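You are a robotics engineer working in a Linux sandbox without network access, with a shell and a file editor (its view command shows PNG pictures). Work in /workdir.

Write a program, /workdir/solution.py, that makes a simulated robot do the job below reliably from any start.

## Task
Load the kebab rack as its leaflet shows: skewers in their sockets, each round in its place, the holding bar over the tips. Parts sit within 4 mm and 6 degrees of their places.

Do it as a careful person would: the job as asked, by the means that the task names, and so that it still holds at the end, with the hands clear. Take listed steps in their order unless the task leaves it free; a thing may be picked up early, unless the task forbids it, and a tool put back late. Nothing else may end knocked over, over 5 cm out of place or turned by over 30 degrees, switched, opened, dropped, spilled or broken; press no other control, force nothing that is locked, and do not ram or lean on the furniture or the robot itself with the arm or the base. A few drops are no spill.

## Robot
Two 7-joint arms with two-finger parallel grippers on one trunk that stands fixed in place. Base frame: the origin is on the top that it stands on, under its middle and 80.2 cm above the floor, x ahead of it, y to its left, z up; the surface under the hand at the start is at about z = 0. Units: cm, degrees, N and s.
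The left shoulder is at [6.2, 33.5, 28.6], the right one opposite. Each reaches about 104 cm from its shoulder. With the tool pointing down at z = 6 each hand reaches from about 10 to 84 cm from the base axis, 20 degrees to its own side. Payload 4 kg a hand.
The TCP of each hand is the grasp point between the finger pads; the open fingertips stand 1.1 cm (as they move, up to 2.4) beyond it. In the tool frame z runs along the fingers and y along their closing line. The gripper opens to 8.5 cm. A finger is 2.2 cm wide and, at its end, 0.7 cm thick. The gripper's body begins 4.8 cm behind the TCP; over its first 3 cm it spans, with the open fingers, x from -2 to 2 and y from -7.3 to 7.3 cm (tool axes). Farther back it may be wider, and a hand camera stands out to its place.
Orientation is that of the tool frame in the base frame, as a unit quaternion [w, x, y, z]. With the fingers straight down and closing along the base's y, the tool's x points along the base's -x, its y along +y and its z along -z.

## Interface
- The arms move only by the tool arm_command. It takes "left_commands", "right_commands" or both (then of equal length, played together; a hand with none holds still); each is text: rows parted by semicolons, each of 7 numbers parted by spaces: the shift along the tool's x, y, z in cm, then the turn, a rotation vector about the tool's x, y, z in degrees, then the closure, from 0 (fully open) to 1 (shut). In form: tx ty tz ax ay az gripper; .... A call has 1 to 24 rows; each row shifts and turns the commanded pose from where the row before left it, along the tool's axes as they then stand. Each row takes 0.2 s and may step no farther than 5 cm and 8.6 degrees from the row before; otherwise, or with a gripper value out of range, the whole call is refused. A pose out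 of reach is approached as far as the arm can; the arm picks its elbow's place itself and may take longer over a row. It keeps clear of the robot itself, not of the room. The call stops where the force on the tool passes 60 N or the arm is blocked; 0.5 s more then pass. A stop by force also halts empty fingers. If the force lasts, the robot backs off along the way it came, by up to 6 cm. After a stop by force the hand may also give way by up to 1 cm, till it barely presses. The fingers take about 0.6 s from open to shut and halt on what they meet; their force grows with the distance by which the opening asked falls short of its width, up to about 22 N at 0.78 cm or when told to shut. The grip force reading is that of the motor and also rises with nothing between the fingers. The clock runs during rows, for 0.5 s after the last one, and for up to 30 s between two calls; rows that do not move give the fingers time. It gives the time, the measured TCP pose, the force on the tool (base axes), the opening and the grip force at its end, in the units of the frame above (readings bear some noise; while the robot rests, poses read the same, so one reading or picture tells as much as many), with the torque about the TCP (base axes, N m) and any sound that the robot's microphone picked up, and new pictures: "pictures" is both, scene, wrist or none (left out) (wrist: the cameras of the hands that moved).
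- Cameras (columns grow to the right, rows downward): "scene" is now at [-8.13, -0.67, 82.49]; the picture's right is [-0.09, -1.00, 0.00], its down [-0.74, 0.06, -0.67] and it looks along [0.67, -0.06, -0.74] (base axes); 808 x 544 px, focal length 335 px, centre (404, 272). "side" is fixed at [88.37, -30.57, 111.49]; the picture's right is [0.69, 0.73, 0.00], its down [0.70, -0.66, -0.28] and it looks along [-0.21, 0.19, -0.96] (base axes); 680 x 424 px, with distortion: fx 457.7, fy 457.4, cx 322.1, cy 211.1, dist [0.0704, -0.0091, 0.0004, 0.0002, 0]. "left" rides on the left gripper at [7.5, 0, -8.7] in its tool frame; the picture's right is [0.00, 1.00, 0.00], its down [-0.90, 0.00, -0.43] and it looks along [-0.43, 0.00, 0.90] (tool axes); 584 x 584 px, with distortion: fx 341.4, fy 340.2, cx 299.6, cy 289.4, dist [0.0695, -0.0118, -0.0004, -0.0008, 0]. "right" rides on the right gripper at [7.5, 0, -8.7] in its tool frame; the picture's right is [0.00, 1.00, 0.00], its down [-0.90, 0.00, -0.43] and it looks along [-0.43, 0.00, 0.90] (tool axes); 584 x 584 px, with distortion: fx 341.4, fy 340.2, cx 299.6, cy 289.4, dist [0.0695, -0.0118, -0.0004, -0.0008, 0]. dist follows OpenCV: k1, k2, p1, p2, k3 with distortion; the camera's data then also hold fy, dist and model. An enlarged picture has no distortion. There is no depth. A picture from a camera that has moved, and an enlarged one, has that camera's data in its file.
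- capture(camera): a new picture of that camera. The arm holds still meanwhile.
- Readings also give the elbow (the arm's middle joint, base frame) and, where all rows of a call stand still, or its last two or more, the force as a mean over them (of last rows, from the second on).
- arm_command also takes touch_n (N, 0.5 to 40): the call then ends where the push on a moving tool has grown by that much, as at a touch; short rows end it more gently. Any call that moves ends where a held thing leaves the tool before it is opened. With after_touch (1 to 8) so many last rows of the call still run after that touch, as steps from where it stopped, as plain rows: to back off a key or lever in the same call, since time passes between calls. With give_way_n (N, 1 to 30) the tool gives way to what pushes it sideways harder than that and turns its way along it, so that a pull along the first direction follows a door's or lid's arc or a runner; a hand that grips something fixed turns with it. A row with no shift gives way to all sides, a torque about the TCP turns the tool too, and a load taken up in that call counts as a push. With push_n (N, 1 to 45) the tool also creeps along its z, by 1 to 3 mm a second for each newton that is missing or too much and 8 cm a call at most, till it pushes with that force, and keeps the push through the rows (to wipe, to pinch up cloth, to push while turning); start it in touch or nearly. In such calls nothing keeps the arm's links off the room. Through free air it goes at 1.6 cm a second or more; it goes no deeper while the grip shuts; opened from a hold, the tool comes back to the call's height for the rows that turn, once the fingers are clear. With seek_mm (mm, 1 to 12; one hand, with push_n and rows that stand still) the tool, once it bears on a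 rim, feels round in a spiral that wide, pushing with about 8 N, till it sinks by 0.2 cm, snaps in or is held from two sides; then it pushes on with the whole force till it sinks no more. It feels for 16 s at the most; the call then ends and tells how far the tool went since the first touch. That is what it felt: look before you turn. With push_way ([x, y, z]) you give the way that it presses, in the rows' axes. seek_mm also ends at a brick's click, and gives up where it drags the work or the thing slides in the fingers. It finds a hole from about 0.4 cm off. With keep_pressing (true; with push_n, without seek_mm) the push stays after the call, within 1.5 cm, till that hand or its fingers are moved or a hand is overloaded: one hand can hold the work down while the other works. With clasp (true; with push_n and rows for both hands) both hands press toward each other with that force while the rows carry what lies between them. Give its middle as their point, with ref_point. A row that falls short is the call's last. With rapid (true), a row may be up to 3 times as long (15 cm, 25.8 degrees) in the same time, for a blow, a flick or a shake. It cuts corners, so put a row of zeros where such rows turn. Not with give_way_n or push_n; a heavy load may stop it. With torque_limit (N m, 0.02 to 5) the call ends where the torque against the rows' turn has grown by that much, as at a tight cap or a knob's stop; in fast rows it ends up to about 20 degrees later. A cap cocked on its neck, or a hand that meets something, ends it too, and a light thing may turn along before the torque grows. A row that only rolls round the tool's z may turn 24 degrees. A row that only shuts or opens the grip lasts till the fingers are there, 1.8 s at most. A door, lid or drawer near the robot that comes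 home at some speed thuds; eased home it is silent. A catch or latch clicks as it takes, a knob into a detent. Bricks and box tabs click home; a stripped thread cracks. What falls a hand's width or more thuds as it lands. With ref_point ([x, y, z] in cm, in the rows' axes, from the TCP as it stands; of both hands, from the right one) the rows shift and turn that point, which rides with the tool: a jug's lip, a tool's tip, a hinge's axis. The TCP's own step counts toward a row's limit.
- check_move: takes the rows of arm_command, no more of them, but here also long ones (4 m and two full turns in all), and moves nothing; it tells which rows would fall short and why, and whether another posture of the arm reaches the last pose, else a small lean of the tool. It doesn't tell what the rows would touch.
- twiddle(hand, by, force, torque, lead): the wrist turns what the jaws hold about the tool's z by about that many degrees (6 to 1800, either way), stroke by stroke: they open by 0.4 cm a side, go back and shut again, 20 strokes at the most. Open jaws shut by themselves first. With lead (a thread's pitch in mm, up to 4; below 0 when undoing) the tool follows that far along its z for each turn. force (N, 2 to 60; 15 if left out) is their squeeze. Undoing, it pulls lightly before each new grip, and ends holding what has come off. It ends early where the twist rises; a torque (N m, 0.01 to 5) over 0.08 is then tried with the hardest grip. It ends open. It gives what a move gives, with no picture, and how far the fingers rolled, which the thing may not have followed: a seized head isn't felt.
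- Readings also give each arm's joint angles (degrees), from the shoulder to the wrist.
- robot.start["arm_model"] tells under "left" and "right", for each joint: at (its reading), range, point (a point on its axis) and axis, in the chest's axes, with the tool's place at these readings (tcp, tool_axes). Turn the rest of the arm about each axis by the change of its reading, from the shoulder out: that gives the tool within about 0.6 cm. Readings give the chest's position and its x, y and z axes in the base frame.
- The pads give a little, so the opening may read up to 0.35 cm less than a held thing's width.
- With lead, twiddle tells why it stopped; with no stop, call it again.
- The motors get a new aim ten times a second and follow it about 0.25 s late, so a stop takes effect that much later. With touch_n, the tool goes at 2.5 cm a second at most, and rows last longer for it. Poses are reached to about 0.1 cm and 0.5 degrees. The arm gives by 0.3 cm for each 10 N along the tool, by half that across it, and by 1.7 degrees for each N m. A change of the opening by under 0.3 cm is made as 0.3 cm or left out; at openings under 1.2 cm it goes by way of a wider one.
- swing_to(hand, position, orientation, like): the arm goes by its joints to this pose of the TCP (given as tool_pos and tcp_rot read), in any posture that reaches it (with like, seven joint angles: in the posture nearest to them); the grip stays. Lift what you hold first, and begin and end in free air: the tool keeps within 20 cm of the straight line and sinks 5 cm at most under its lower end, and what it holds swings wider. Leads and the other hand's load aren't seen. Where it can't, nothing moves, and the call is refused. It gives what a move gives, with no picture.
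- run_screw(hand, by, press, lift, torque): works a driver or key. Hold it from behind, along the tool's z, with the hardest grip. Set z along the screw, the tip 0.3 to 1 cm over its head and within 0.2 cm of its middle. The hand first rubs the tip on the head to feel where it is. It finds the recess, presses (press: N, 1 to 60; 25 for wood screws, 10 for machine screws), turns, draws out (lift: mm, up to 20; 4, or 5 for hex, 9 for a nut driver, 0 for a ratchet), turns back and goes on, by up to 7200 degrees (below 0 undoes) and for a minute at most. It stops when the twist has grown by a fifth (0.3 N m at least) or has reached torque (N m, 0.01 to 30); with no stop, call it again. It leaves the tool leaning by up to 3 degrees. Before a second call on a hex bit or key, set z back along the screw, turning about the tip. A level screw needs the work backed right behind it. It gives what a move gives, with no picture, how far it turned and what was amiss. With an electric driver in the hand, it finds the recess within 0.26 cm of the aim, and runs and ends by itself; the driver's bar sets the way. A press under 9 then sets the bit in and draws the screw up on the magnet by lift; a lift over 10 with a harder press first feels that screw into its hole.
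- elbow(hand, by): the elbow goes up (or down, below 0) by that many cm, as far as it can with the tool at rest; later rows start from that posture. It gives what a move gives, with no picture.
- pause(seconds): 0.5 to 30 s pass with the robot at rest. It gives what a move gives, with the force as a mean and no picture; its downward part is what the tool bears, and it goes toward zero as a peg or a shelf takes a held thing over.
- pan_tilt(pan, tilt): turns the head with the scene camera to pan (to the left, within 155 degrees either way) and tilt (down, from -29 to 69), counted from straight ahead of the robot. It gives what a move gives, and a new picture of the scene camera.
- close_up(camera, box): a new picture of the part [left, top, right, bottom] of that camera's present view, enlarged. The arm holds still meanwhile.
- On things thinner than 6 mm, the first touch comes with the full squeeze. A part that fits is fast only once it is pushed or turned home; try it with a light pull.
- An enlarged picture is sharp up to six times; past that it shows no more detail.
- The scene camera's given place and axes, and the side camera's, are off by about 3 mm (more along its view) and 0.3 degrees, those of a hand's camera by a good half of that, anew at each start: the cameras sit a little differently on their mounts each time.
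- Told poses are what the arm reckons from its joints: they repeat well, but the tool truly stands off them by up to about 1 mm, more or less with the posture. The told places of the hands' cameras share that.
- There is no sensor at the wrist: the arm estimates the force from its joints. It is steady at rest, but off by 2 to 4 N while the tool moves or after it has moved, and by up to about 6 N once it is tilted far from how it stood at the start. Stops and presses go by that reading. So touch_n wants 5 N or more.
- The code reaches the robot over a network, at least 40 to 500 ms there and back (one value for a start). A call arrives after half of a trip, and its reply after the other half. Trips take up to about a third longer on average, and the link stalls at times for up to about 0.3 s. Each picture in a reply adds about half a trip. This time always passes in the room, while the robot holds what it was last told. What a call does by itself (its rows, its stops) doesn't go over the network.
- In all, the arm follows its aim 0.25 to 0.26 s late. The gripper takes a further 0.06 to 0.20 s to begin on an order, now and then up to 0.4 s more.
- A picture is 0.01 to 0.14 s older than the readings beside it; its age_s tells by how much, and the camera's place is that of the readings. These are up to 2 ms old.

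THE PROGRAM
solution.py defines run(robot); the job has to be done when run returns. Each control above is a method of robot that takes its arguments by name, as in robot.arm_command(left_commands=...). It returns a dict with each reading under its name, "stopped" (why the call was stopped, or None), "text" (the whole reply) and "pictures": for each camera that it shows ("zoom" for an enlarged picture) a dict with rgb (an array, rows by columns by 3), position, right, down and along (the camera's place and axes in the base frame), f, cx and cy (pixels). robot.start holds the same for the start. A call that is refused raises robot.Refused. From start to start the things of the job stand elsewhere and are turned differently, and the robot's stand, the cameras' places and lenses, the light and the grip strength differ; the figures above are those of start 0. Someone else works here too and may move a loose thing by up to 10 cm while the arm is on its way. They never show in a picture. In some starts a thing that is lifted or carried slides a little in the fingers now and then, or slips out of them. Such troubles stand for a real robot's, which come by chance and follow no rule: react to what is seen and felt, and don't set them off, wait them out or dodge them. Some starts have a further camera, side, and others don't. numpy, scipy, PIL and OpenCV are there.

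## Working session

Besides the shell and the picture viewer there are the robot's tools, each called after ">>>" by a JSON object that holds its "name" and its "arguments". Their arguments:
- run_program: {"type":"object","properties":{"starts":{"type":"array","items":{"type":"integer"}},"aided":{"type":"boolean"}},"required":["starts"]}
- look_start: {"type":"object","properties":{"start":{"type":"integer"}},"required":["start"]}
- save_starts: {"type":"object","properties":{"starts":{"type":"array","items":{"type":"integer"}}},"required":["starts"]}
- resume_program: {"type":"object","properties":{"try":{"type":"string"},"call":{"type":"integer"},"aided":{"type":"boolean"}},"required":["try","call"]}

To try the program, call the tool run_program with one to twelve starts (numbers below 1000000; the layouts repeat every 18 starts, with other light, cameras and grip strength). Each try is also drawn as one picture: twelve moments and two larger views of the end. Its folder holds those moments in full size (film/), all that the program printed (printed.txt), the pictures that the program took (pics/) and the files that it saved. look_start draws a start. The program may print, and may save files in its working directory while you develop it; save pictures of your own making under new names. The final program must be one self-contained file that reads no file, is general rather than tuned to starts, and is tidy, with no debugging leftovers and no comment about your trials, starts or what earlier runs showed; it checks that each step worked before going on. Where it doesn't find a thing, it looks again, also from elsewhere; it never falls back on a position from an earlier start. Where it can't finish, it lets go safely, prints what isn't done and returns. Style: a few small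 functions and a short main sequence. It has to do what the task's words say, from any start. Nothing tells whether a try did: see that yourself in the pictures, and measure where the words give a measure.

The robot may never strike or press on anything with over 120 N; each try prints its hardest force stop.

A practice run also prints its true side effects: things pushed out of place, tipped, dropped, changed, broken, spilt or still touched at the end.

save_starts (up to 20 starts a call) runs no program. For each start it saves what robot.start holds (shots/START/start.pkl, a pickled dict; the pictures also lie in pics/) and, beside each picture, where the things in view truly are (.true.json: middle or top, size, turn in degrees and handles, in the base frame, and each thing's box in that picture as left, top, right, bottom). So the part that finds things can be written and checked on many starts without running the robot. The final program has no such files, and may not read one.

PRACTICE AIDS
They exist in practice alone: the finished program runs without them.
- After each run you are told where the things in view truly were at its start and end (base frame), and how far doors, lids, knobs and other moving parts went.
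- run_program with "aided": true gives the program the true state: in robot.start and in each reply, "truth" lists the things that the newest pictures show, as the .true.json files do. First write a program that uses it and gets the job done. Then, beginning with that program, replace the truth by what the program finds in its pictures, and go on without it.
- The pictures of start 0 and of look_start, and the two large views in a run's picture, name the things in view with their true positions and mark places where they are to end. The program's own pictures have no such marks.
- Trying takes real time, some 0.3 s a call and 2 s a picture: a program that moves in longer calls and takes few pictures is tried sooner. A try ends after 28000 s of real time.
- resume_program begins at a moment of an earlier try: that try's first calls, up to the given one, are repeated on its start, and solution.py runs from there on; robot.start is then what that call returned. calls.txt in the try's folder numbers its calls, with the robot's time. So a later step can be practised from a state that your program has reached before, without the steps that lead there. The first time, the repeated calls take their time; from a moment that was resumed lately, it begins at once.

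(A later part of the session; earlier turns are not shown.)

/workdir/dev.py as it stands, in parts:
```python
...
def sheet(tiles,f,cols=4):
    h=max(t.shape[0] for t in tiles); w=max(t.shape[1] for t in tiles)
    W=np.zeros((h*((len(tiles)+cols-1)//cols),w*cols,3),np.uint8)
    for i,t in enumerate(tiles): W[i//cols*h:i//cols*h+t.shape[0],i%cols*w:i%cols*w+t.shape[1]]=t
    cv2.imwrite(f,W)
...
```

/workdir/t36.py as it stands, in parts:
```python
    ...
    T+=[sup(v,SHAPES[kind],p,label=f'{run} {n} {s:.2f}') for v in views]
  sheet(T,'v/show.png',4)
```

>>> {"name": "run_program", "arguments": {"starts": [200,201,202,203,204,205,206,207,208,209,210,211], "aided": false}}

```text
start 200: the program ran to its end; ended at 766 s after 328 calls; force stops 0; side effects: none; picture: runs/035_start200/film.png
truly, at the start (base frame, cm): steel skewer middle [62.5, 21.0, 7.8], turned 90.0 degrees; steel skewer middle [62.5, 28.0, 7.8], turned 90.0 degrees; steel skewer middle [62.5, 35.0, 7.8], turned 90.0 degrees; corn round middle [39.8, -35.2, 2.2], turned 53.0 degrees; onion round middle [66.6, -27.6, 2.2], turned 135.0 degrees; zucchini round middle [50.4, -34.2, 2.2], turned -72.0 degrees; sausage round middle [63.0, -43.6, 2.2], turned -143.0 degrees; corn round middle [41.6, 4.3, 2.2], turned -4.0 degrees; sausage round middle [38.6, -18.5, 2.2], turned 127.0 degrees; zucchini round middle [66.0, 5.1, 2.2], turned 149.0 degrees; sausage round middle [68.1, -19.9, 2.2], turned 34.0 degrees; onion round middle [56.2, -48.0, 1.9], turned 74.0 degrees; holding bar middle [47.5, 28.0, 2.6], turned 90.0 degrees; kebab leaflet middle [20.5, 3.2, 13.3], turned 91.0 degrees; kebab rack middle [53.5, -2.0, 7.6], turned 90.0 degrees; blue prep board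 middle [54.0, -2.0, 1.7], turned 90.0 degrees
truly, at the end (base frame, cm): steel skewer middle [53.5, -9.0, 8.4], turned 29.0 degrees; steel skewer middle [53.5, -2.0, 8.4], turned -174.0 degrees; steel skewer middle [53.5, 5.0, 8.4], turned -21.0 degrees; corn round middle [53.5, -2.0, 8.0], turned 87.0 degrees; onion round middle [53.6, -1.9, 5.6], turned -176.0 degrees; zucchini round middle [53.6, -9.0, 10.4], turned 95.0 degrees; sausage round middle [53.5, -2.0, 10.4], turned -95.0 degrees; corn round middle [53.5, -9.0, 5.6], turned 106.0 degrees; sausage round middle [53.5, -8.9, 8.0], turned 166.0 degrees; zucchini round middle [53.5, 5.0, 5.6], turned 26.0 degrees; sausage round middle [53.4, 5.0, 8.0], turned -179.0 degrees; onion round middle [53.5, 4.9, 10.4], turned -97.0 degrees; holding bar middle [53.5, -2.0, 13.0], turned 90.0 degrees; tea towel middle [20.2, -42.9, 2.3], its own corners [[30.9, -43.9, 0.3], [24.6, -33.6, 0.4], [24.6, -40.0, 6.1], [7.4, -58.4, 0.8]], 23% lying open
Trying again: the skewer did not come up.
Trying again: the fingers met something beside the sausage.
Trying again: the sausage is not where it was.
The rack is loaded.

start 201: the program ran to its end; ended at 627 s after 290 calls; force stops 0; side effects: none; picture: runs/035_start201/film.png
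truly, at the start (base frame, cm): steel skewer middle [62.5, 21.0, 7.8], turned 90.0 degrees; steel skewer middle [62.5, 28.0, 7.8], turned 90.0 degrees; steel skewer middle [62.5, 35.0, 7.8], turned 90.0 degrees; corn round middle [42.5, -20.1, 2.2], turned 18.0 degrees; onion round middle [70.7, -44.6, 2.2], turned -108.0 degrees; zucchini round middle [44.2, -45.2, 2.2], turned 32.0 degrees; sausage round middle [63.8, -29.9, 2.2], turned -21.0 degrees; corn round middle [40.9, -7.0, 2.2], turned -118.0 degrees; sausage round middle [62.2, -45.0, 2.2], turned -112.0 degrees; zucchini round middle [40.5, -38.8, 2.2], turned -97.0 degrees; sausage round middle [51.8, -35.9, 2.2], turned -66.0 degrees; onion round middle [70.6, -20.5, 2.2], turned -91.0 degrees; holding bar middle [47.5, 28.0, 2.6], turned 90.0 degrees; kebab rack middle [53.5, -2.0, 7.6], turned 90.0 degrees; blue prep board middle [54.0, -2.0, 1.7], turned 90.0 degrees; kebab leaflet middle [21.0, -5.3, 13.3], turned 82.0 degrees
truly, at the end (base frame, cm): steel skewer middle [53.5, -9.0, 8.4], turned -65.0 degrees; steel skewer middle [53.5, -2.0, 8.4], turned -61.0 degrees; steel skewer middle [53.5, 5.0, 8.4], turned -20.0 degrees; corn round middle [53.5, -2.0, 8.0], turned 30.0 degrees; onion round middle [53.6, 4.9, 10.4], turned 64.0 degrees; zucchini round middle [53.5, -8.9, 10.4], turned 58.0 degrees; sausage round middle [53.4, -8.9, 8.0], turned 129.0 degrees; corn round middle [53.5, -8.9, 5.6], turned 107.0 degrees; sausage round middle [53.5, -2.1, 10.4], turned 51.0 degrees; zucchini round middle [53.6, 5.0, 5.6], turned -164.0 degrees; sausage round middle [53.5, 4.9, 8.0], turned 110.0 degrees; onion round middle [53.5, -2.1, 5.6], turned -51.0 degrees; holding bar middle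 [53.5, -2.0, 13.0], turned 90.0 degrees; tea towel middle [20.2, -42.9, 2.3], its own corners [[30.9, -43.9, 0.3], [24.6, -33.6, 0.4], [24.6, -40.0, 6.1], [7.4, -58.4, 0.8]], 23% lying open
The rack is loaded.

start 202: the program ran to its end; ended at 771 s after 304 calls; force stops 0; side effects: none; picture: runs/035_start202/film.png
truly, at the start (base frame, cm): steel skewer middle [62.5, 21.0, 7.8], turned 90.0 degrees; steel skewer middle [62.5, 28.0, 7.8], turned 90.0 degrees; steel skewer middle [62.5, 35.0, 7.8], turned 90.0 degrees; corn round middle [43.3, -16.7, 2.2], turned -175.0 degrees; onion round middle [68.2, -19.7, 2.2], turned -38.0 degrees; zucchini round middle [49.5, -30.1, 2.2], turned 167.0 degrees; sausage round middle [67.6, -38.4, 2.2], turned -53.0 degrees; corn round middle [67.7, -29.9, 2.2], turned 131.0 degrees; sausage round middle [41.9, -6.1, 2.2], turned -150.0 degrees; zucchini round middle [57.8, -36.7, 2.2], turned 44.0 degrees; sausage round middle [50.4, -43.6, 2.2], turned -148.0 degrees; onion round middle [40.7, -38.8, 2.2], turned 77.0 degrees; holding bar middle [47.5, 28.0, 2.6], turned 90.0 degrees; kebab rack middle [53.5, -2.0, 7.6], turned 90.0 degrees; blue prep board middle [54.0, -2.0, 1.7], turned 90.0 degrees; kebab leaflet middle [19.8, -1.2, 13.3], turned 79.0 degrees
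truly, at the end (base frame, cm): steel skewer middle [53.5, -9.0, 8.4], turned 39.0 degrees; steel skewer middle [53.5, -2.0, 8.4], turned -40.0 degrees; steel skewer middle [53.5, 5.0, 8.4], turned -39.0 degrees; corn round middle [53.5, -9.0, 5.6], turned 72.0 degrees; onion round middle [53.6, -2.0, 5.6], turned 2.0 degrees; zucchini round middle [53.6, 5.0, 5.6], turned -26.0 degrees; sausage round middle [53.5, 5.1, 8.0], turned 117.0 degrees; corn round middle [53.5, -2.0, 8.0], turned -61.0 degrees; sausage round middle [53.6, -9.0, 8.0], turned 88.0 degrees; zucchini round middle [53.5, -9.0, 10.4], turned 92.0 degrees; sausage round middle [53.5, -2.0, 10.4], turned 29.0 degrees; onion round middle [53.5, 5.0, 10.4], turned 104.0 degrees; holding bar middle [53.5, -2.0, 13.0], turned 90.0 degrees; tea towel middle [20.2, -42.9, 2.3], its own corners [[30.9, -43.9, 0.3], [24.6, -33.6, 0.4], [24.6, -40.0, 6.1], [7.4, -58.4, 0.8]], 23% lying open
Trying again: the zucchini has moved.
The rack is loaded.

start 203: the program ran to its end; ended at 721 s after 293 calls; force stops 0; side effects: none; picture: runs/035_start203/film.png
truly, at the start (base frame, cm): steel skewer middle [67.5, 36.0, 7.8], turned 90.0 degrees; steel skewer middle [67.5, 43.0, 7.8], turned 90.0 degrees; steel skewer middle [67.5, 50.0, 7.8], turned 90.0 degrees; corn round middle [43.1, -26.4, 2.2], turned -114.0 degrees; onion round middle [66.7, -31.7, 2.2], turned 161.0 degrees; zucchini round middle [48.0, 3.1, 2.2], turned -169.0 degrees; sausage round middle [62.1, -6.9, 2.2], turned -31.0 degrees; corn round middle [44.8, 15.4, 2.2], turned 159.0 degrees; sausage round middle [75.7, -1.0, 2.2], turned 140.0 degrees; zucchini round middle [75.3, -14.7, 2.2], turned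 -86.0 degrees; sausage round middle [43.4, -19.3, 2.2], turned -4.0 degrees; onion round middle [70.3, 15.0, 2.2], turned -135.0 degrees; holding bar middle [52.5, 43.0, 2.6], turned 90.0 degrees; kebab leaflet middle [27.9, 8.7, 13.3], turned 90.0 degrees; kebab rack middle [58.5, 13.0, 7.6], turned 90.0 degrees; blue prep board middle [59.0, 13.0, 1.7], turned 90.0 degrees
truly, at the end (base frame, cm): steel skewer middle [58.5, 6.0, 8.4], turned -179.0 degrees; steel skewer middle [58.5, 13.0, 8.4], turned 80.0 degrees; steel skewer middle [58.5, 20.0, 8.4], turned 49.0 degrees; corn round middle [58.5, 13.0, 8.0], turned -49.0 degrees; onion round middle [58.5, 20.0, 10.4], turned -62.0 degrees; zucchini round middle [58.5, 20.0, 5.6], turned -70.0 degrees; sausage round middle [58.5, 5.9, 8.0], turned -29.0 degrees; corn round middle [58.5, 6.0, 5.6], turned 122.0 degrees; sausage round middle [58.5, 20.0, 8.0], turned -136.0 degrees; zucchini round middle [58.6, 6.0, 10.4], turned 45.0 degrees; sausage round middle [58.5, 13.1, 10.4], turned 46.0 degrees; onion round middle [58.5, 13.1, 5.6], turned 95.0 degrees; holding bar middle [58.4, 13.0, 13.0], turned 90.0 degrees; tea towel middle [25.2, -27.9, 2.3], its own corners [[35.9, -28.9, 0.3], [29.6, -18.6, 0.4], [29.6, -25.0, 6.1], [12.4, -43.4, 0.8]], 23% lying open
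The rack is loaded.

start 204: the program ran to its end; ended at 617 s after 280 calls; force stops 0; side effects: none; picture: runs/035_start204/film.png
truly, at the start (base frame, cm): steel skewer middle [67.5, 36.0, 7.8], turned 90.0 degrees; steel skewer middle [67.5, 43.0, 7.8], turned 90.0 degrees; steel skewer middle [67.5, 50.0, 7.8], turned 90.0 degrees; corn round middle [58.1, -32.8, 2.0], turned -4.0 degrees; onion round middle [69.0, 19.3, 2.2], turned -145.0 degrees; zucchini round middle [68.6, -15.1, 2.2], turned 177.0 degrees; sausage round middle [58.4, -11.1, 2.2], turned -20.0 degrees; corn round middle [73.3, 9.9, 2.2], turned -67.0 degrees; sausage round middle [60.2, -20.7, 2.2], turned 87.0 degrees; zucchini round middle [44.0, -19.1, 2.2], turned -89.0 degrees; sausage round middle [71.4, -0.3, 2.2], turned 51.0 degrees; onion round middle [47.7, -7.1, 2.2], turned -119.0 degrees; holding bar middle [52.5, 43.0, 2.6], turned 90.0 degrees; kebab leaflet middle [28.3, 12.3, 13.3], turned 93.0 degrees; tea towel middle [25.2, -27.9, 2.3], its own corners [[35.9, -28.9, 0.3], [29.6, -18.6, 0.4], [29.6, -25.0, 6.1], [12.4, -43.4, 0.8]], 23% lying open; kebab rack middle [58.5, 13.0, 7.6], turned 90.0 degrees
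truly, at the end (base frame, cm): steel skewer middle [58.5, 6.0, 8.4], turned 50.0 degrees; steel skewer middle [58.5, 13.0, 8.4], turned -37.0 degrees; steel skewer middle [58.5, 20.0, 8.4], turned 13.0 degrees; corn round middle [58.5, 12.9, 8.0], turned 155.0 degrees; onion round middle [58.6, 13.0, 5.6], turned 101.0 degrees; zucchini round middle [58.5, 19.9, 5.6], turned 171.0 degrees; sausage round middle [58.5, 19.9, 8.0], turned -28.0 degrees; corn round middle [58.5, 5.9, 5.6], turned 143.0 degrees; sausage round middle [58.5, 12.9, 10.4], turned -131.0 degrees; zucchini round middle [58.4, 6.0, 10.4], turned -39.0 degrees; sausage round middle [58.5, 6.0, 8.0], turned 58.0 degrees; onion round middle [58.5, 20.0, 10.4], turned 147.0 degrees; holding bar middle [58.5, 12.9, 13.0], turned 90.0 degrees; tea towel middle [25.2, -27.9, 2.3], its own corners [[35.9, -28.9, 0.3], [29.6, -18.6, 0.4], [29.6, -25.0, 6.1], [12.4, -43.4, 0.8]], 23% lying open
The rack is loaded.

start 205: the program ran to its end; ended at 715 s after 301 calls; force stops 0; side effects: none; picture: runs/035_start205/film.png
truly, at the start (base frame, cm): steel skewer middle [62.5, 21.0, 7.8], turned 90.0 degrees; steel skewer middle [62.5, 28.0, 7.8], turned 90.0 degrees; steel skewer middle [62.5, 35.0, 7.8], turned 90.0 degrees; corn round middle [67.1, -9.2, 2.2], turned -149.0 degrees; onion round middle [48.5, -28.0, 2.2], turned -157.0 degrees; zucchini round middle [63.9, -44.4, 2.2], turned 13.0 degrees; sausage round middle [55.7, -26.7, 2.2], turned -147.0 degrees; corn round middle [43.5, -8.9, 2.2], turned 84.0 degrees; sausage round middle [40.6, -33.2, 2.2], turned -77.0 degrees; zucchini round middle [42.5, 5.0, 2.2], turned 61.0 degrees; sausage round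 middle [68.6, -32.6, 2.2], turned -117.0 degrees; onion round middle [37.9, -24.7, 2.2], turned -159.0 degrees; holding bar middle [47.5, 28.0, 2.6], turned 90.0 degrees; kebab rack middle [53.5, -2.0, 7.6], turned 90.0 degrees; kebab leaflet middle [20.5, -5.6, 13.3], turned 86.0 degrees; blue prep board middle [54.0, -2.0, 1.7], turned 90.0 degrees
truly, at the end (base frame, cm): steel skewer middle [53.5, -9.0, 8.4], turned 20.0 degrees; steel skewer middle [53.5, -2.0, 8.4], turned -61.0 degrees; steel skewer middle [53.5, 5.0, 8.4], turned -22.0 degrees; corn round middle [53.4, -2.0, 8.0], turned -118.0 degrees; onion round middle [53.5, -2.0, 5.6], turned 110.0 degrees; zucchini round middle [53.5, -9.0, 10.4], turned 22.0 degrees; sausage round middle [53.5, -9.1, 8.0], turned -126.0 degrees; corn round middle [53.5, -9.0, 5.6], turned -38.0 degrees; sausage round middle [53.4, 5.1, 8.0], turned -66.0 degrees; zucchini round middle [53.4, 5.0, 5.6], turned -174.0 degrees; sausage round middle [53.4, -2.0, 10.4], turned -89.0 degrees; onion round middle [53.4, 5.1, 10.4], turned -126.0 degrees; holding bar middle [53.6, -2.0, 13.0], turned 90.0 degrees; tea towel middle [20.2, -42.9, 2.3], its own corners [[30.9, -43.9, 0.3], [24.6, -33.6, 0.4], [24.6, -40.0, 6.1], [7.4, -58.4, 0.8]], 23% lying open
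Trying again: the zucchini has moved.
The rack is loaded.

start 206: the program ran to its end; ended at 618 s after 277 calls; force stops 0; side effects: none; picture: runs/035_start206/film.png
truly, at the start (base frame, cm): steel skewer middle [67.5, 36.0, 7.8], turned 90.0 degrees; steel skewer middle [67.5, 43.0, 7.8], turned 90.0 degrees; steel skewer middle [67.5, 50.0, 7.8], turned 90.0 degrees; corn round middle [67.6, -19.6, 2.2], turned 91.0 degrees; onion round middle [73.5, 4.0, 2.2], turned -118.0 degrees; zucchini round middle [44.6, -18.6, 2.2], turned -172.0 degrees; sausage round middle [72.7, -29.2, 2.2], turned 10.0 degrees; corn round middle [75.4, -16.8, 2.2], turned 135.0 degrees; sausage round middle [44.2, 1.3, 2.2], turned -37.0 degrees; zucchini round middle [65.1, -10.4, 2.2], turned 92.0 degrees; sausage round middle [69.5, -4.3, 2.2], turned 169.0 degrees; onion round middle [62.1, -31.1, 2.2], turned 55.0 degrees; holding bar middle [52.5, 43.0, 2.6], turned 90.0 degrees; kebab leaflet middle [26.6, 24.6, 13.3], turned 98.0 degrees; tea towel middle [25.2, -27.9, 2.3], its own corners [[35.9, -28.9, 0.3], [29.6, -18.6, 0.4], [29.6, -25.0, 6.1], [12.4, -43.4, 0.8]], 23% lying open; kebab rack middle [58.5, 13.0, 7.6], turned 90.0 degrees
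truly, at the end (base frame, cm): steel skewer middle [58.5, 6.0, 8.4], turned 52.0 degrees; steel skewer middle [58.5, 13.0, 8.4], turned 9.0 degrees; steel skewer middle [58.5, 20.0, 8.4], turned 110.0 degrees; corn round middle [58.5, 5.9, 5.6], turned -122.0 degrees; onion round middle [58.5, 13.0, 5.6], turned -72.0 degrees; zucchini round middle [58.5, 6.1, 10.4], turned -129.0 degrees; sausage round middle [58.5, 12.9, 10.4], turned 162.0 degrees; corn round middle [58.5, 13.0, 8.0], turned 177.0 degrees; sausage round middle [58.5, 6.0, 8.0], turned -67.0 degrees; zucchini round middle [58.4, 20.0, 5.6], turned 78.0 degrees; sausage round middle [58.5, 19.9, 8.0], turned 167.0 degrees; onion round middle [58.5, 20.0, 10.4], turned -167.0 degrees; holding bar middle [58.4, 12.9, 13.0], turned 90.0 degrees; kebab leaflet middle [26.6, 24.6, 13.3], turned 98.0 degrees; tea towel middle [25.2, -27.9, 2.3], its own corners [[35.9, -28.9, 0.3], [29.6, -18.6, 0.4], [29.6, -25.0, 6.1], [12.4, -43.4, 0.8]], 23% lying open
The rack is loaded.

start 207: the program ran to its end; ended at 794 s after 334 calls; force stops 0; side effects: none; picture: runs/035_start207/film.png
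truly, at the start (base frame, cm): steel skewer middle [62.5, 21.0, 7.8], turned 90.0 degrees; steel skewer middle [62.5, 28.0, 7.8], turned 90.0 degrees; steel skewer middle [62.5, 35.0, 7.8], turned 90.0 degrees; corn round middle [66.9, -16.0, 2.2], turned 33.0 degrees; onion round middle [38.3, -35.9, 2.2], turned 170.0 degrees; zucchini round middle [55.1, -31.5, 2.2], turned 84.0 degrees; sausage round middle [41.4, -29.2, 2.2], turned 2.0 degrees; corn round middle [61.2, -24.6, 2.2], turned 165.0 degrees; sausage round middle [46.1, -40.4, 2.2], turned -124.0 degrees; zucchini round middle [39.6, -15.4, 2.2], turned 73.0 degrees; sausage round middle [68.4, -25.0, 2.2], turned -127.0 degrees; onion round middle [51.4, -48.2, 1.8], turned -20.0 degrees; holding bar middle [47.5, 28.0, 2.6], turned 90.0 degrees; kebab rack middle [53.5, -2.0, 7.6], turned 90.0 degrees; kebab leaflet middle [23.1, -0.1, 13.3], turned 88.0 degrees; blue prep board middle [54.0, -2.0, 1.7], turned 90.0 degrees
truly, at the end (base frame, cm): steel skewer middle [53.5, -9.0, 8.4], turned 9.0 degrees; steel skewer middle [53.5, -2.0, 8.4], turned 22.0 degrees; steel skewer middle [53.5, 5.0, 8.4], turned 51.0 degrees; corn round middle [53.6, -9.0, 5.6], turned 45.0 degrees; onion round middle [53.6, -2.1, 5.6], turned -125.0 degrees; zucchini round middle [53.5, -9.0, 10.4], turned -118.0 degrees; sausage round middle [53.6, 5.0, 8.0], turned -81.0 degrees; corn round middle [53.5, -2.1, 8.0], turned -155.0 degrees; sausage round middle [53.5, -2.0, 10.4], turned -101.0 degrees; zucchini round middle [53.6, 5.0, 5.6], turned 101.0 degrees; sausage round middle [53.6, -9.0, 8.0], turned -141.0 degrees; onion round middle [53.5, 5.0, 10.4], turned 173.0 degrees; holding bar middle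 [53.5, -2.0, 13.0], turned 90.0 degrees; tea towel middle [20.2, -42.9, 2.3], its own corners [[30.9, -43.9, 0.3], [24.6, -33.6, 0.4], [24.6, -40.0, 6.1], [7.4, -58.4, 0.8]], 23% lying open
Trying again: the onion has moved.
The rack is loaded.

start 208: the program ran to its end; ended at 599 s after 287 calls; force stops 0; side effects: none; picture: runs/035_start208/film.png
truly, at the start (base frame, cm): steel skewer middle [62.5, 21.0, 7.8], turned 90.0 degrees; steel skewer middle [62.5, 28.0, 7.8], turned 90.0 degrees; steel skewer middle [62.5, 35.0, 7.8], turned 90.0 degrees; corn round middle [67.2, -12.7, 2.2], turned -59.0 degrees; onion round middle [57.3, -23.0, 2.2], turned 12.0 degrees; zucchini round middle [47.1, -43.6, 2.2], turned 35.0 degrees; sausage round middle [69.0, -38.9, 2.2], turned -62.0 degrees; corn round middle [58.7, -30.1, 2.2], turned -25.0 degrees; sausage round middle [40.0, -3.3, 2.2], turned 85.0 degrees; zucchini round middle [40.6, -18.7, 2.2], turned 90.0 degrees; sausage round middle [69.8, -30.7, 2.2], turned 147.0 degrees; onion round middle [64.0, -4.7, 2.2], turned 133.0 degrees; holding bar middle [47.5, 28.0, 2.6], turned 90.0 degrees; kebab leaflet middle [18.9, 0.6, 13.3], turned 82.0 degrees; kebab rack middle [53.5, -2.0, 7.6], turned 90.0 degrees; blue prep board middle [54.0, -2.0, 1.7], turned 90.0 degrees
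truly, at the end (base frame, cm): steel skewer middle [53.5, -9.0, 8.4], turned 31.0 degrees; steel skewer middle [53.5, -2.0, 8.4], turned 110.0 degrees; steel skewer middle [53.5, 5.0, 8.4], turned 92.0 degrees; corn round middle [53.4, -9.1, 5.6], turned 69.0 degrees; onion round middle [53.5, 4.9, 10.4], turned 31.0 degrees; zucchini round middle [53.4, -9.0, 10.4], turned -145.0 degrees; sausage round middle [53.5, -2.0, 10.4], turned -34.0 degrees; corn round middle [53.5, -2.0, 8.0], turned 146.0 degrees; sausage round middle [53.4, -9.0, 8.0], turned 91.0 degrees; zucchini round middle [53.4, 5.0, 5.6], turned 129.0 degrees; sausage round middle [53.5, 4.9, 8.0], turned 178.0 degrees; onion round middle [53.6, -2.0, 5.6], turned -123.0 degrees; holding bar middle [53.4, -2.1, 13.0], turned 90.0 degrees; tea towel middle [20.2, -42.9, 2.3], its own corners [[30.9, -43.9, 0.3], [24.6, -33.6, 0.4], [24.6, -40.0, 6.1], [7.4, -58.4, 0.8]], 23% lying open
The rack is loaded.

start 209: the program ran to its end; ended at 675 s after 297 calls; force stops 0; side effects: none; picture: runs/035_start209/film.png
truly, at the start (base frame, cm): steel skewer middle [67.5, 16.0, 7.8], turned 90.0 degrees; steel skewer middle [67.5, 23.0, 7.8], turned 90.0 degrees; steel skewer middle [67.5, 30.0, 7.8], turned 90.0 degrees; corn round middle [71.9, -16.9, 2.2], turned 38.0 degrees; onion round middle [62.1, -42.1, 2.2], turned -92.0 degrees; zucchini round middle [46.1, -20.1, 2.2], turned -95.0 degrees; sausage round middle [43.5, -30.5, 2.2], turned 146.0 degrees; corn round middle [69.3, -7.1, 2.2], turned -73.0 degrees; sausage round middle [49.7, -28.6, 2.2], turned 126.0 degrees; zucchini round middle [45.3, -8.2, 2.2], turned -163.0 degrees; sausage round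 middle [72.0, -36.1, 2.2], turned 179.0 degrees; onion round middle [63.1, -35.3, 2.2], turned 178.0 degrees; holding bar middle [52.5, 23.0, 2.6], turned 90.0 degrees; kebab leaflet middle [23.4, -3.7, 13.3], turned 105.0 degrees; kebab rack middle [58.5, -7.0, 7.6], turned 90.0 degrees; blue prep board middle [59.0, -7.0, 1.7], turned 90.0 degrees
truly, at the end (base frame, cm): steel skewer middle [58.5, -14.0, 8.4], turned 110.0 degrees; steel skewer middle [58.5, -7.0, 8.4], turned 110.0 degrees; steel skewer middle [58.5, 0.0, 8.4], turned 60.0 degrees; corn round middle [58.5, -7.1, 8.0], turned 53.0 degrees; onion round middle [58.6, -0.1, 10.4], turned 68.0 degrees; zucchini round middle [58.4, -13.9, 10.4], turned -75.0 degrees; sausage round middle [58.5, 0.0, 8.0], turned 126.0 degrees; corn round middle [58.5, -14.0, 5.6], turned 38.0 degrees; sausage round middle [58.5, -14.0, 8.0], turned 152.0 degrees; zucchini round middle [58.5, 0.1, 5.6], turned -143.0 degrees; sausage round middle [58.5, -7.0, 10.4], turned -37.0 degrees; onion round middle [58.5, -7.1, 5.6], turned -136.0 degrees; holding bar middle [58.4, -7.1, 13.0], turned -90.0 degrees; tea towel middle [25.2, -47.9, 2.3], its own corners [[35.9, -48.9, 0.3], [29.6, -38.6, 0.4], [29.6, -45.0, 6.1], [12.4, -63.4, 0.8]], 23% lying open
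The rack is loaded.

start 210: the program ran to its end; ended at 691 s after 337 calls; force stops 0; side effects: none; picture: runs/035_start210/film.png
truly, at the start (base frame, cm): steel skewer middle [62.5, 21.0, 7.8], turned 90.0 degrees; steel skewer middle [62.5, 28.0, 7.8], turned 90.0 degrees; steel skewer middle [62.5, 35.0, 7.8], turned 90.0 degrees; corn round middle [67.4, -30.4, 2.2], turned -37.0 degrees; onion round middle [46.2, -22.7, 2.2], turned 66.0 degrees; zucchini round middle [53.3, -36.1, 2.2], turned 140.0 degrees; sausage round middle [71.1, -17.2, 2.2], turned -171.0 degrees; corn round middle [65.3, -45.9, 2.2], turned -92.0 degrees; sausage round middle [52.4, -47.7, 2.0], turned 112.0 degrees; zucchini round middle [44.0, -14.1, 2.2], turned -1.0 degrees; sausage round middle [60.4, -39.9, 2.2], turned -150.0 degrees; onion round middle [67.9, -10.2, 2.2], turned 94.0 degrees; holding bar middle [47.5, 28.0, 2.6], turned 90.0 degrees; kebab rack middle [53.5, -2.0, 7.6], turned 90.0 degrees; blue prep board middle [54.0, -2.0, 1.7], turned 90.0 degrees; kebab leaflet middle [22.9, -5.1, 13.3], turned 90.0 degrees
truly, at the end (base frame, cm): steel skewer middle [53.5, -9.0, 8.4], turned 51.0 degrees; steel skewer middle [53.5, -2.0, 8.4], turned 38.0 degrees; steel skewer middle [53.5, 5.0, 8.4], turned 16.0 degrees; corn round middle [53.5, -9.0, 5.6], turned 115.0 degrees; onion round middle [53.5, 5.1, 10.4], turned -22.0 degrees; zucchini round middle [53.4, -9.0, 10.4], turned -53.0 degrees; sausage round middle [53.4, -9.0, 8.0], turned -154.0 degrees; corn round middle [53.5, -2.0, 8.0], turned 80.0 degrees; sausage round middle [53.5, -2.0, 10.4], turned -100.0 degrees; zucchini round middle [53.5, 5.1, 5.6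], turned -92.0 degrees; sausage round middle [53.5, 5.0, 8.0], turned 23.0 degrees; onion round middle [53.5, -2.1, 5.6], turned 116.0 degrees; holding bar middle [53.5, -2.1, 13.0], turned 90.0 degrees; tea towel middle [20.2, -42.9, 2.3], its own corners [[30.9, -43.9, 0.3], [24.6, -33.6, 0.4], [24.6, -40.0, 6.1], [7.4, -58.4, 0.8]], 23% lying open
Trying again: the sausage does not sit in its place.
The rack is loaded.

start 211: the program ran to its end; ended at 766 s after 340 calls; force stops 0; side effects: none; picture: runs/035_start211/film.png
truly, at the start (base frame, cm): steel skewer middle [43.5, 30.8, 7.8], turned 135.0 degrees; steel skewer middle [38.5, 35.7, 7.8], turned 135.0 degrees; steel skewer middle [33.6, 40.7, 7.8], turned 135.0 degrees; corn round middle [63.9, 16.3, 2.2], turned 118.0 degrees; onion round middle [88.2, -8.9, 2.2], turned 133.0 degrees; zucchini round middle [81.0, -26.2, 2.2], turned 80.0 degrees; sausage round middle [89.3, -19.2, 2.2], turned 117.0 degrees; corn round middle [51.3, -7.4, 2.2], turned 42.0 degrees; sausage round middle [56.1, -10.6, 2.2], turned -47.0 degrees; zucchini round middle [70.0, -2.4, 2.2], turned 166.0 degrees; sausage round middle [61.4, -20.6, 2.2], turned -62.0 degrees; onion round middle [69.0, 9.2, 2.2], turned -20.0 degrees; holding bar middle [27.9, 25.1, 2.6], turned 135.0 degrees; kebab leaflet middle [29.3, -17.7, 13.3], turned 148.0 degrees; kebab rack middle [53.4, 8.1, 7.6], turned 135.0 degrees; blue prep board middle [53.7, 8.5, 1.7], turned 135.0 degrees
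truly, at the end (base frame, cm): steel skewer middle [58.3, 3.2, 8.4], turned 109.0 degrees; steel skewer middle [53.4, 8.1, 8.4], turned 50.0 degrees; steel skewer middle [48.5, 13.1, 8.4], turned 46.0 degrees; corn round middle [58.4, 3.2, 5.6], turned 122.0 degrees; onion round middle [48.5, 13.0, 10.4], turned -147.0 degrees; zucchini round middle [58.4, 3.1, 10.4], turned 129.0 degrees; sausage round middle [53.3, 8.2, 10.4], turned 71.0 degrees; corn round middle [53.4, 8.2, 8.0], turned -61.0 degrees; sausage round middle [58.3, 3.1, 8.0], turned -27.0 degrees; zucchini round middle [48.5, 13.1, 5.6], turned 171.0 degrees; sausage round middle [48.5, 13.0, 8.0], turned 95.0 degrees; onion round middle [53.4, 8.2, 5.6], turned -131.0 degrees; holding bar middle [53.3, 8.1, 13.0], turned -45.0 degrees; tea towel middle [58.8, -44.3, 2.3], its own corners [[67.0, -37.5, 0.3], [55.3, -34.6, 0.4], [59.8, -39.2, 6.1], [60.7, -64.3, 0.8]], 23% lying open; kebab leaflet middle [29.3, -17.7, 13.3], turned 148.0 degrees
Trying again: the sausage has left the fingers.
The rack is loaded.
```

```bash
cd /workdir; cp solution.py sol_035.py; ls runs/035_start210 runs/035_start210/film | head -40; ls runs/035_start210/pics | wc -l; head -5 runs/035_start210/calls.txt | cut -c1-250
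```

```text
runs/035_start210:
calls.txt
film
film.png
pics
printed.txt
solution.py

runs/035_start210/film:
00_0s.png
01_13s.png
02_83s.png
03_111s.png
04_141s.png
05_177s.png
06_237s.png
07_295s.png
08_369s.png
09_458s.png
10_568s.png
11_691s.png
188
1 1.9 s arm_command
2 7.4 s swing_to
3 12.8 s swing_to
4 13.0 s capture
5 13.4 s capture
```

View /workdir/runs/035_start210/film.png

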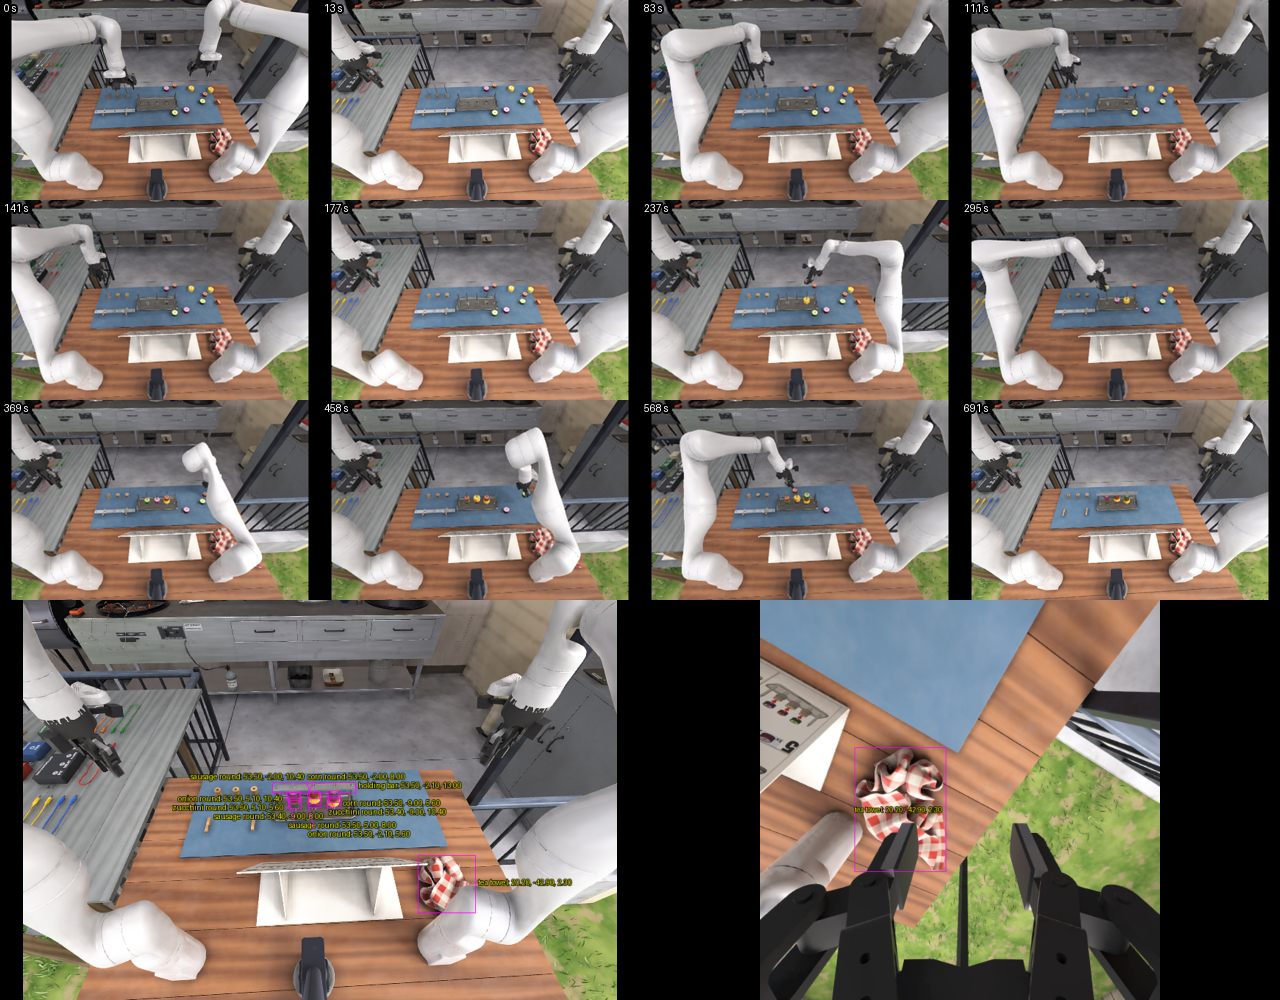

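```bash
cd /workdir && ls runs/035_start210/pics | grep png | tr '\n' ' '; echo; cat runs/035_start210/printed.txt; awk '{printf "%s:%s:%s ", $1,$2,substr($4,1,3)}' runs/035_start210/calls.txt | cut -c1-6000 | tail -c 2600
```

```text
000_left.png 000_right.png 000_scene.png 000_side.png 006_scene.png 007_scene.png 008_zoom.png 009_zoom.png 010_zoom.png 013_left.png 015_left.png 018_left.png 020_left.png 024_left.png 029_left.png 030_zoom.png 039_left.png 042_left.png 044_left.png 048_left.png 053_left.png 054_zoom.png 063_left.png 065_left.png 068_left.png 072_left.png 077_left.png 078_zoom.png 086_left.png 092_right.png 095_right.png 098_right.png 103_right.png 104_zoom.png 112_right.png 115_right.png 117_right.png 120_right.png 125_right.png 126_zoom.png 134_right.png 140_left.png 142_left.png 146_left.png 150_left.png 151_zoom.png 159_left.png 165_right.png 167_right.png 171_right.png 175_right.png 176_zoom.png 184_right.png 187_right.png 189_right.png 193_right.png 198_right.png 199_zoom.png 207_right.png 210_right.png 212_right.png 216_right.png 221_right.png 222_zoom.png 230_right.png 233_right.png 235_right.png 238_right.png 244_right.png 245_zoom.png 252_right.png 256_right.png 258_right.png 261_right.png 266_right.png 267_zoom.png 308_left.png 310_left.png 313_left.png 317_left.png 318_zoom.png 325_left.png 328_left.png 330_left.png 333_left.png 337_left.png 338_zoom.png 355_left.png 357_left.png 359_left.png 362_left.png 366_left.png 368_left.png 376_left.png 
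Trying again: the sausage does not sit in its place.
The rack is loaded.
50.4:arm 153:352.0:arm 154:352.1:cap 155:359.6:arm 156:360.6:arm 157:360.7:cap 158:362.8:arm 159:362.9:cap 160:367.4:arm 161:369.2:arm 162:369.4:cap 163:371.3:arm 164:374.2:arm 165:380.0:arm 166:381.2:arm 167:381.3:cap 168:382.6:clo 169:385.2:arm 170:386.4:arm 171:389.2:arm 172:392.6:arm 173:393.6:arm 174:395.2:arm 175:395.3:cap 176:402.7:arm 177:403.9:arm 178:404.0:cap 179:406.0:arm 180:406.1:cap 181:409.5:arm 182:411.3:arm 183:411.4:cap 184:413.3:arm 185:416.3:arm 186:422.1:arm 187:423.1:arm 188:423.2:cap 189:424.3:clo 190:427.0:arm 191:428.2:arm 192:431.0:arm 193:434.2:arm 194:435.2:arm 195:436.8:arm 196:436.9:cap 197:444.4:arm 198:445.8:arm 199:445.9:cap 200:448.1:arm 201:448.2:cap 202:451.3:arm 203:453.1:arm 204:453.2:cap 205:454.7:arm 206:457.8:arm 207:463.4:arm 208:464.4:arm 209:464.5:cap 210:465.5:clo 211:468.0:arm 212:469.2:arm 213:472.0:arm 214:474.4:arm 215:475.4:arm 216:476.8:arm 217:476.9:cap 218:483.5:arm 219:484.9:arm 220:485.0:cap 221:487.1:arm 222:487.2:cap 223:491.1:arm 224:492.9:arm 225:493.0:cap 226:494.9:arm 227:497.8:arm 228:503.5:arm 229:505.3:arm 230:505.4:cap 231:506.5:clo 232:509.2:arm 233:510.4:arm 234:512.0:arm 235:512.8:arm 236:513.6:arm 237:515.2:arm 238:516.0:arm 239:516.8:arm 240:518.4:arm 241:519.1:arm 242:520.2:arm 243:521.7:arm 244:522.7:arm 245:523.7:arm 246:525.3:arm 247:526.1:arm 248:527.1:arm 249:528.7:arm 250:529.5:arm 251:530.5:arm 252:532.1:arm 253:533.0:arm 254:534.0:arm 255:535.7:arm 256:536.5:arm 257:537.5:arm 258:540.3:arm 259:541.3:arm 260:542.3:arm 261:547.0:arm 262:549.7:arm 263:550.9:arm 264:552.3:arm 265:560.1:arm 266:561.1:arm 267:562.8:swi 268:568.1:arm 269:568.2:cap 270:570.4:arm 271:570.5:cap 272:574.5:arm 273:576.3:arm 274:576.4:cap 275:578.8:arm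 276:582.1:arm 277:584.5:arm 278:584.6:cap 279:585.6:clo 280:588.1:arm 281:589.3:arm 282:592.1:arm 283:594.5:arm 284:595.5:arm 285:597.0:arm 286:597.1:cap 287:604.4:arm 288:604.5:cap 289:606.7:arm 290:606.8:cap 291:610.5:arm 292:612.3:arm 293:612.4:cap 294:614.4:arm 295:617.5:arm 296:621.8:arm 297:621.9:cap 298:623.2:clo 299:625.9:arm 300:627.0:arm 301:629.2:arm 302:630.2:arm 303:631.0:arm 304:633.0:arm 305:634.0:arm 306:634.8:arm 307:637.0:arm 308:638.0:arm 309:639.0:arm 310:641.8:arm 311:644.4:arm 312:645.4:arm 313:646.8:arm 314:646.9:cap 315:650.7:arm 316:650.8:cap 317:652.7:arm 318:652.8:cap 319:658.3:arm 320:659.9:arm 321:660.0:cap 322:661.8:arm 323:664.5:arm 324:667.4:arm 325:667.5:cap 326:670.1:arm 327:670.1:cap 328:674.2:arm 329:675.4:arm 330:679.2:arm 331:680.0:arm 332:681.2:arm 333:682.6:arm 334:682.7:cap 335:688.0:arm 336:689.0:arm 337:690.5:swi 
```

```bash
cd /workdir && cat > pv.py <<'EOF'
import sys,glob
from dev import *
d=sys.argv[1]; ims=[]
for n in sys.argv[3:]:
    f=glob.glob(f'runs/{d}/pics/{int(n):03d}_*.png')[0]; im=cv2.imread(f); s=480/max(im.shape[:2]); im=cv2.resize(im,None,fx=s,fy=s,interpolation=cv2.INTER_AREA)
    cv2.putText(im,n,(4,16),0,0.6,(0,255,255),1,cv2.LINE_AA); ims.append(im)
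sheet(ims,'v/show.png',int(sys.argv[2]))
EOF
python pv.py 035_start210 4 261 266 267 308 313 317 318 325; cat runs/035_start210/pics/267_zoom.json; echo; cat runs/035_start210/pics/266_right.json
```

```text
{"position": [53.34, -1.66, 31.76], "right": [0.9854, 0.1708, -0.0001], "down": [0.1692, -0.976, 0.137], "along": [0.0233, -0.135, -0.9906], "f": 1438.3, "cx": 287.9, "cy": 42.3, "age_s": 0.028}
{"position": [53.33, -1.65, 31.75], "right": [0.9853, 0.1711, -0.0005], "down": [0.1696, -0.976, 0.1368], "along": [0.0229, -0.1348, -0.9906], "f": 341.4, "cx": 299.6, "cy": 289.4, "fy": 340.2, "dist": [0.0695, -0.0118, -0.0004, -0.0008, 0], "model": "radial", "age_s": 0.022}
```

View /workdir/v/show.png

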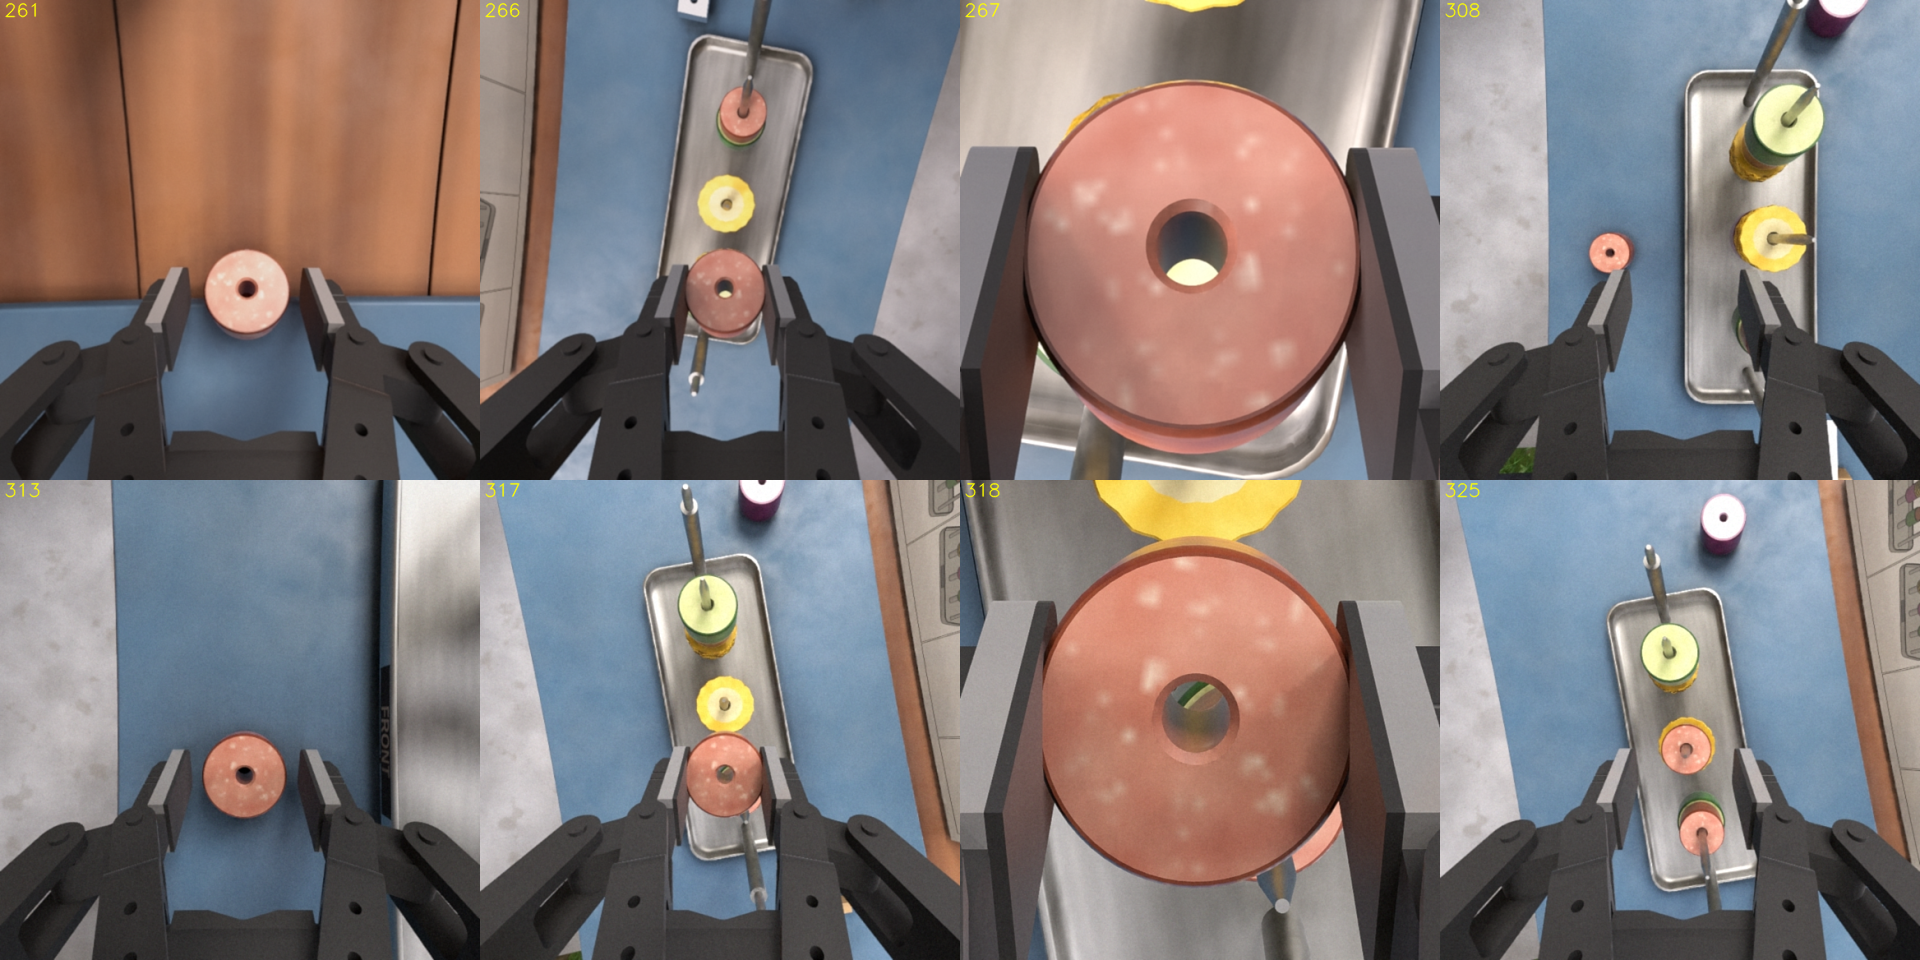

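```bash
cd /workdir && ls runs/035_start200/pics | grep png | sed 's/.png//' | tr '\n' ' '; echo; grep -v -E "arm_command$|capture$|close_up$|swing_to$" runs/035_start200/calls.txt | head
```

```text
000_left 000_right 000_scene 000_side 006_scene 007_scene 008_zoom 009_zoom 010_zoom 013_left 015_left 018_left 020_left 024_left 030_left 031_zoom 040_left 043_left 045_left 049_left 055_left 058_left 061_left 063_left 067_left 071_left 072_zoom 081_left 083_left 085_left 089_left 094_left 095_zoom 103_left 109_right 111_right 115_right 119_right 120_zoom 128_right 131_right 133_right 136_right 141_right 142_zoom 149_right 155_left 157_left 161_left 165_left 166_zoom 174_left 176_left 178_left 181_left 186_left 187_zoom 195_left 197_left 199_left 202_left 207_left 208_zoom 215_left 221_right 223_right 226_right 231_right 232_zoom 239_right 242_right 245_right 248_right 253_right 254_zoom 262_right 265_right 267_right 272_right 275_right 278_right 280_right 282_right 284_right 287_right 292_right 293_zoom 300_right 303_right 305_right 308_right 314_right 315_zoom 341_right 346_left 348_left 352_left 356_left 358_left 365_left 
```

```bash
cd /workdir && sed -i 's/s=480/s=int(__import__("os").environ.get("S",400))/' pv.py && python pv.py 035_start200 5 45 49 55 58 63 67 265 267 272 275 278 280 282 284 287
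```

```text
(no output)
```

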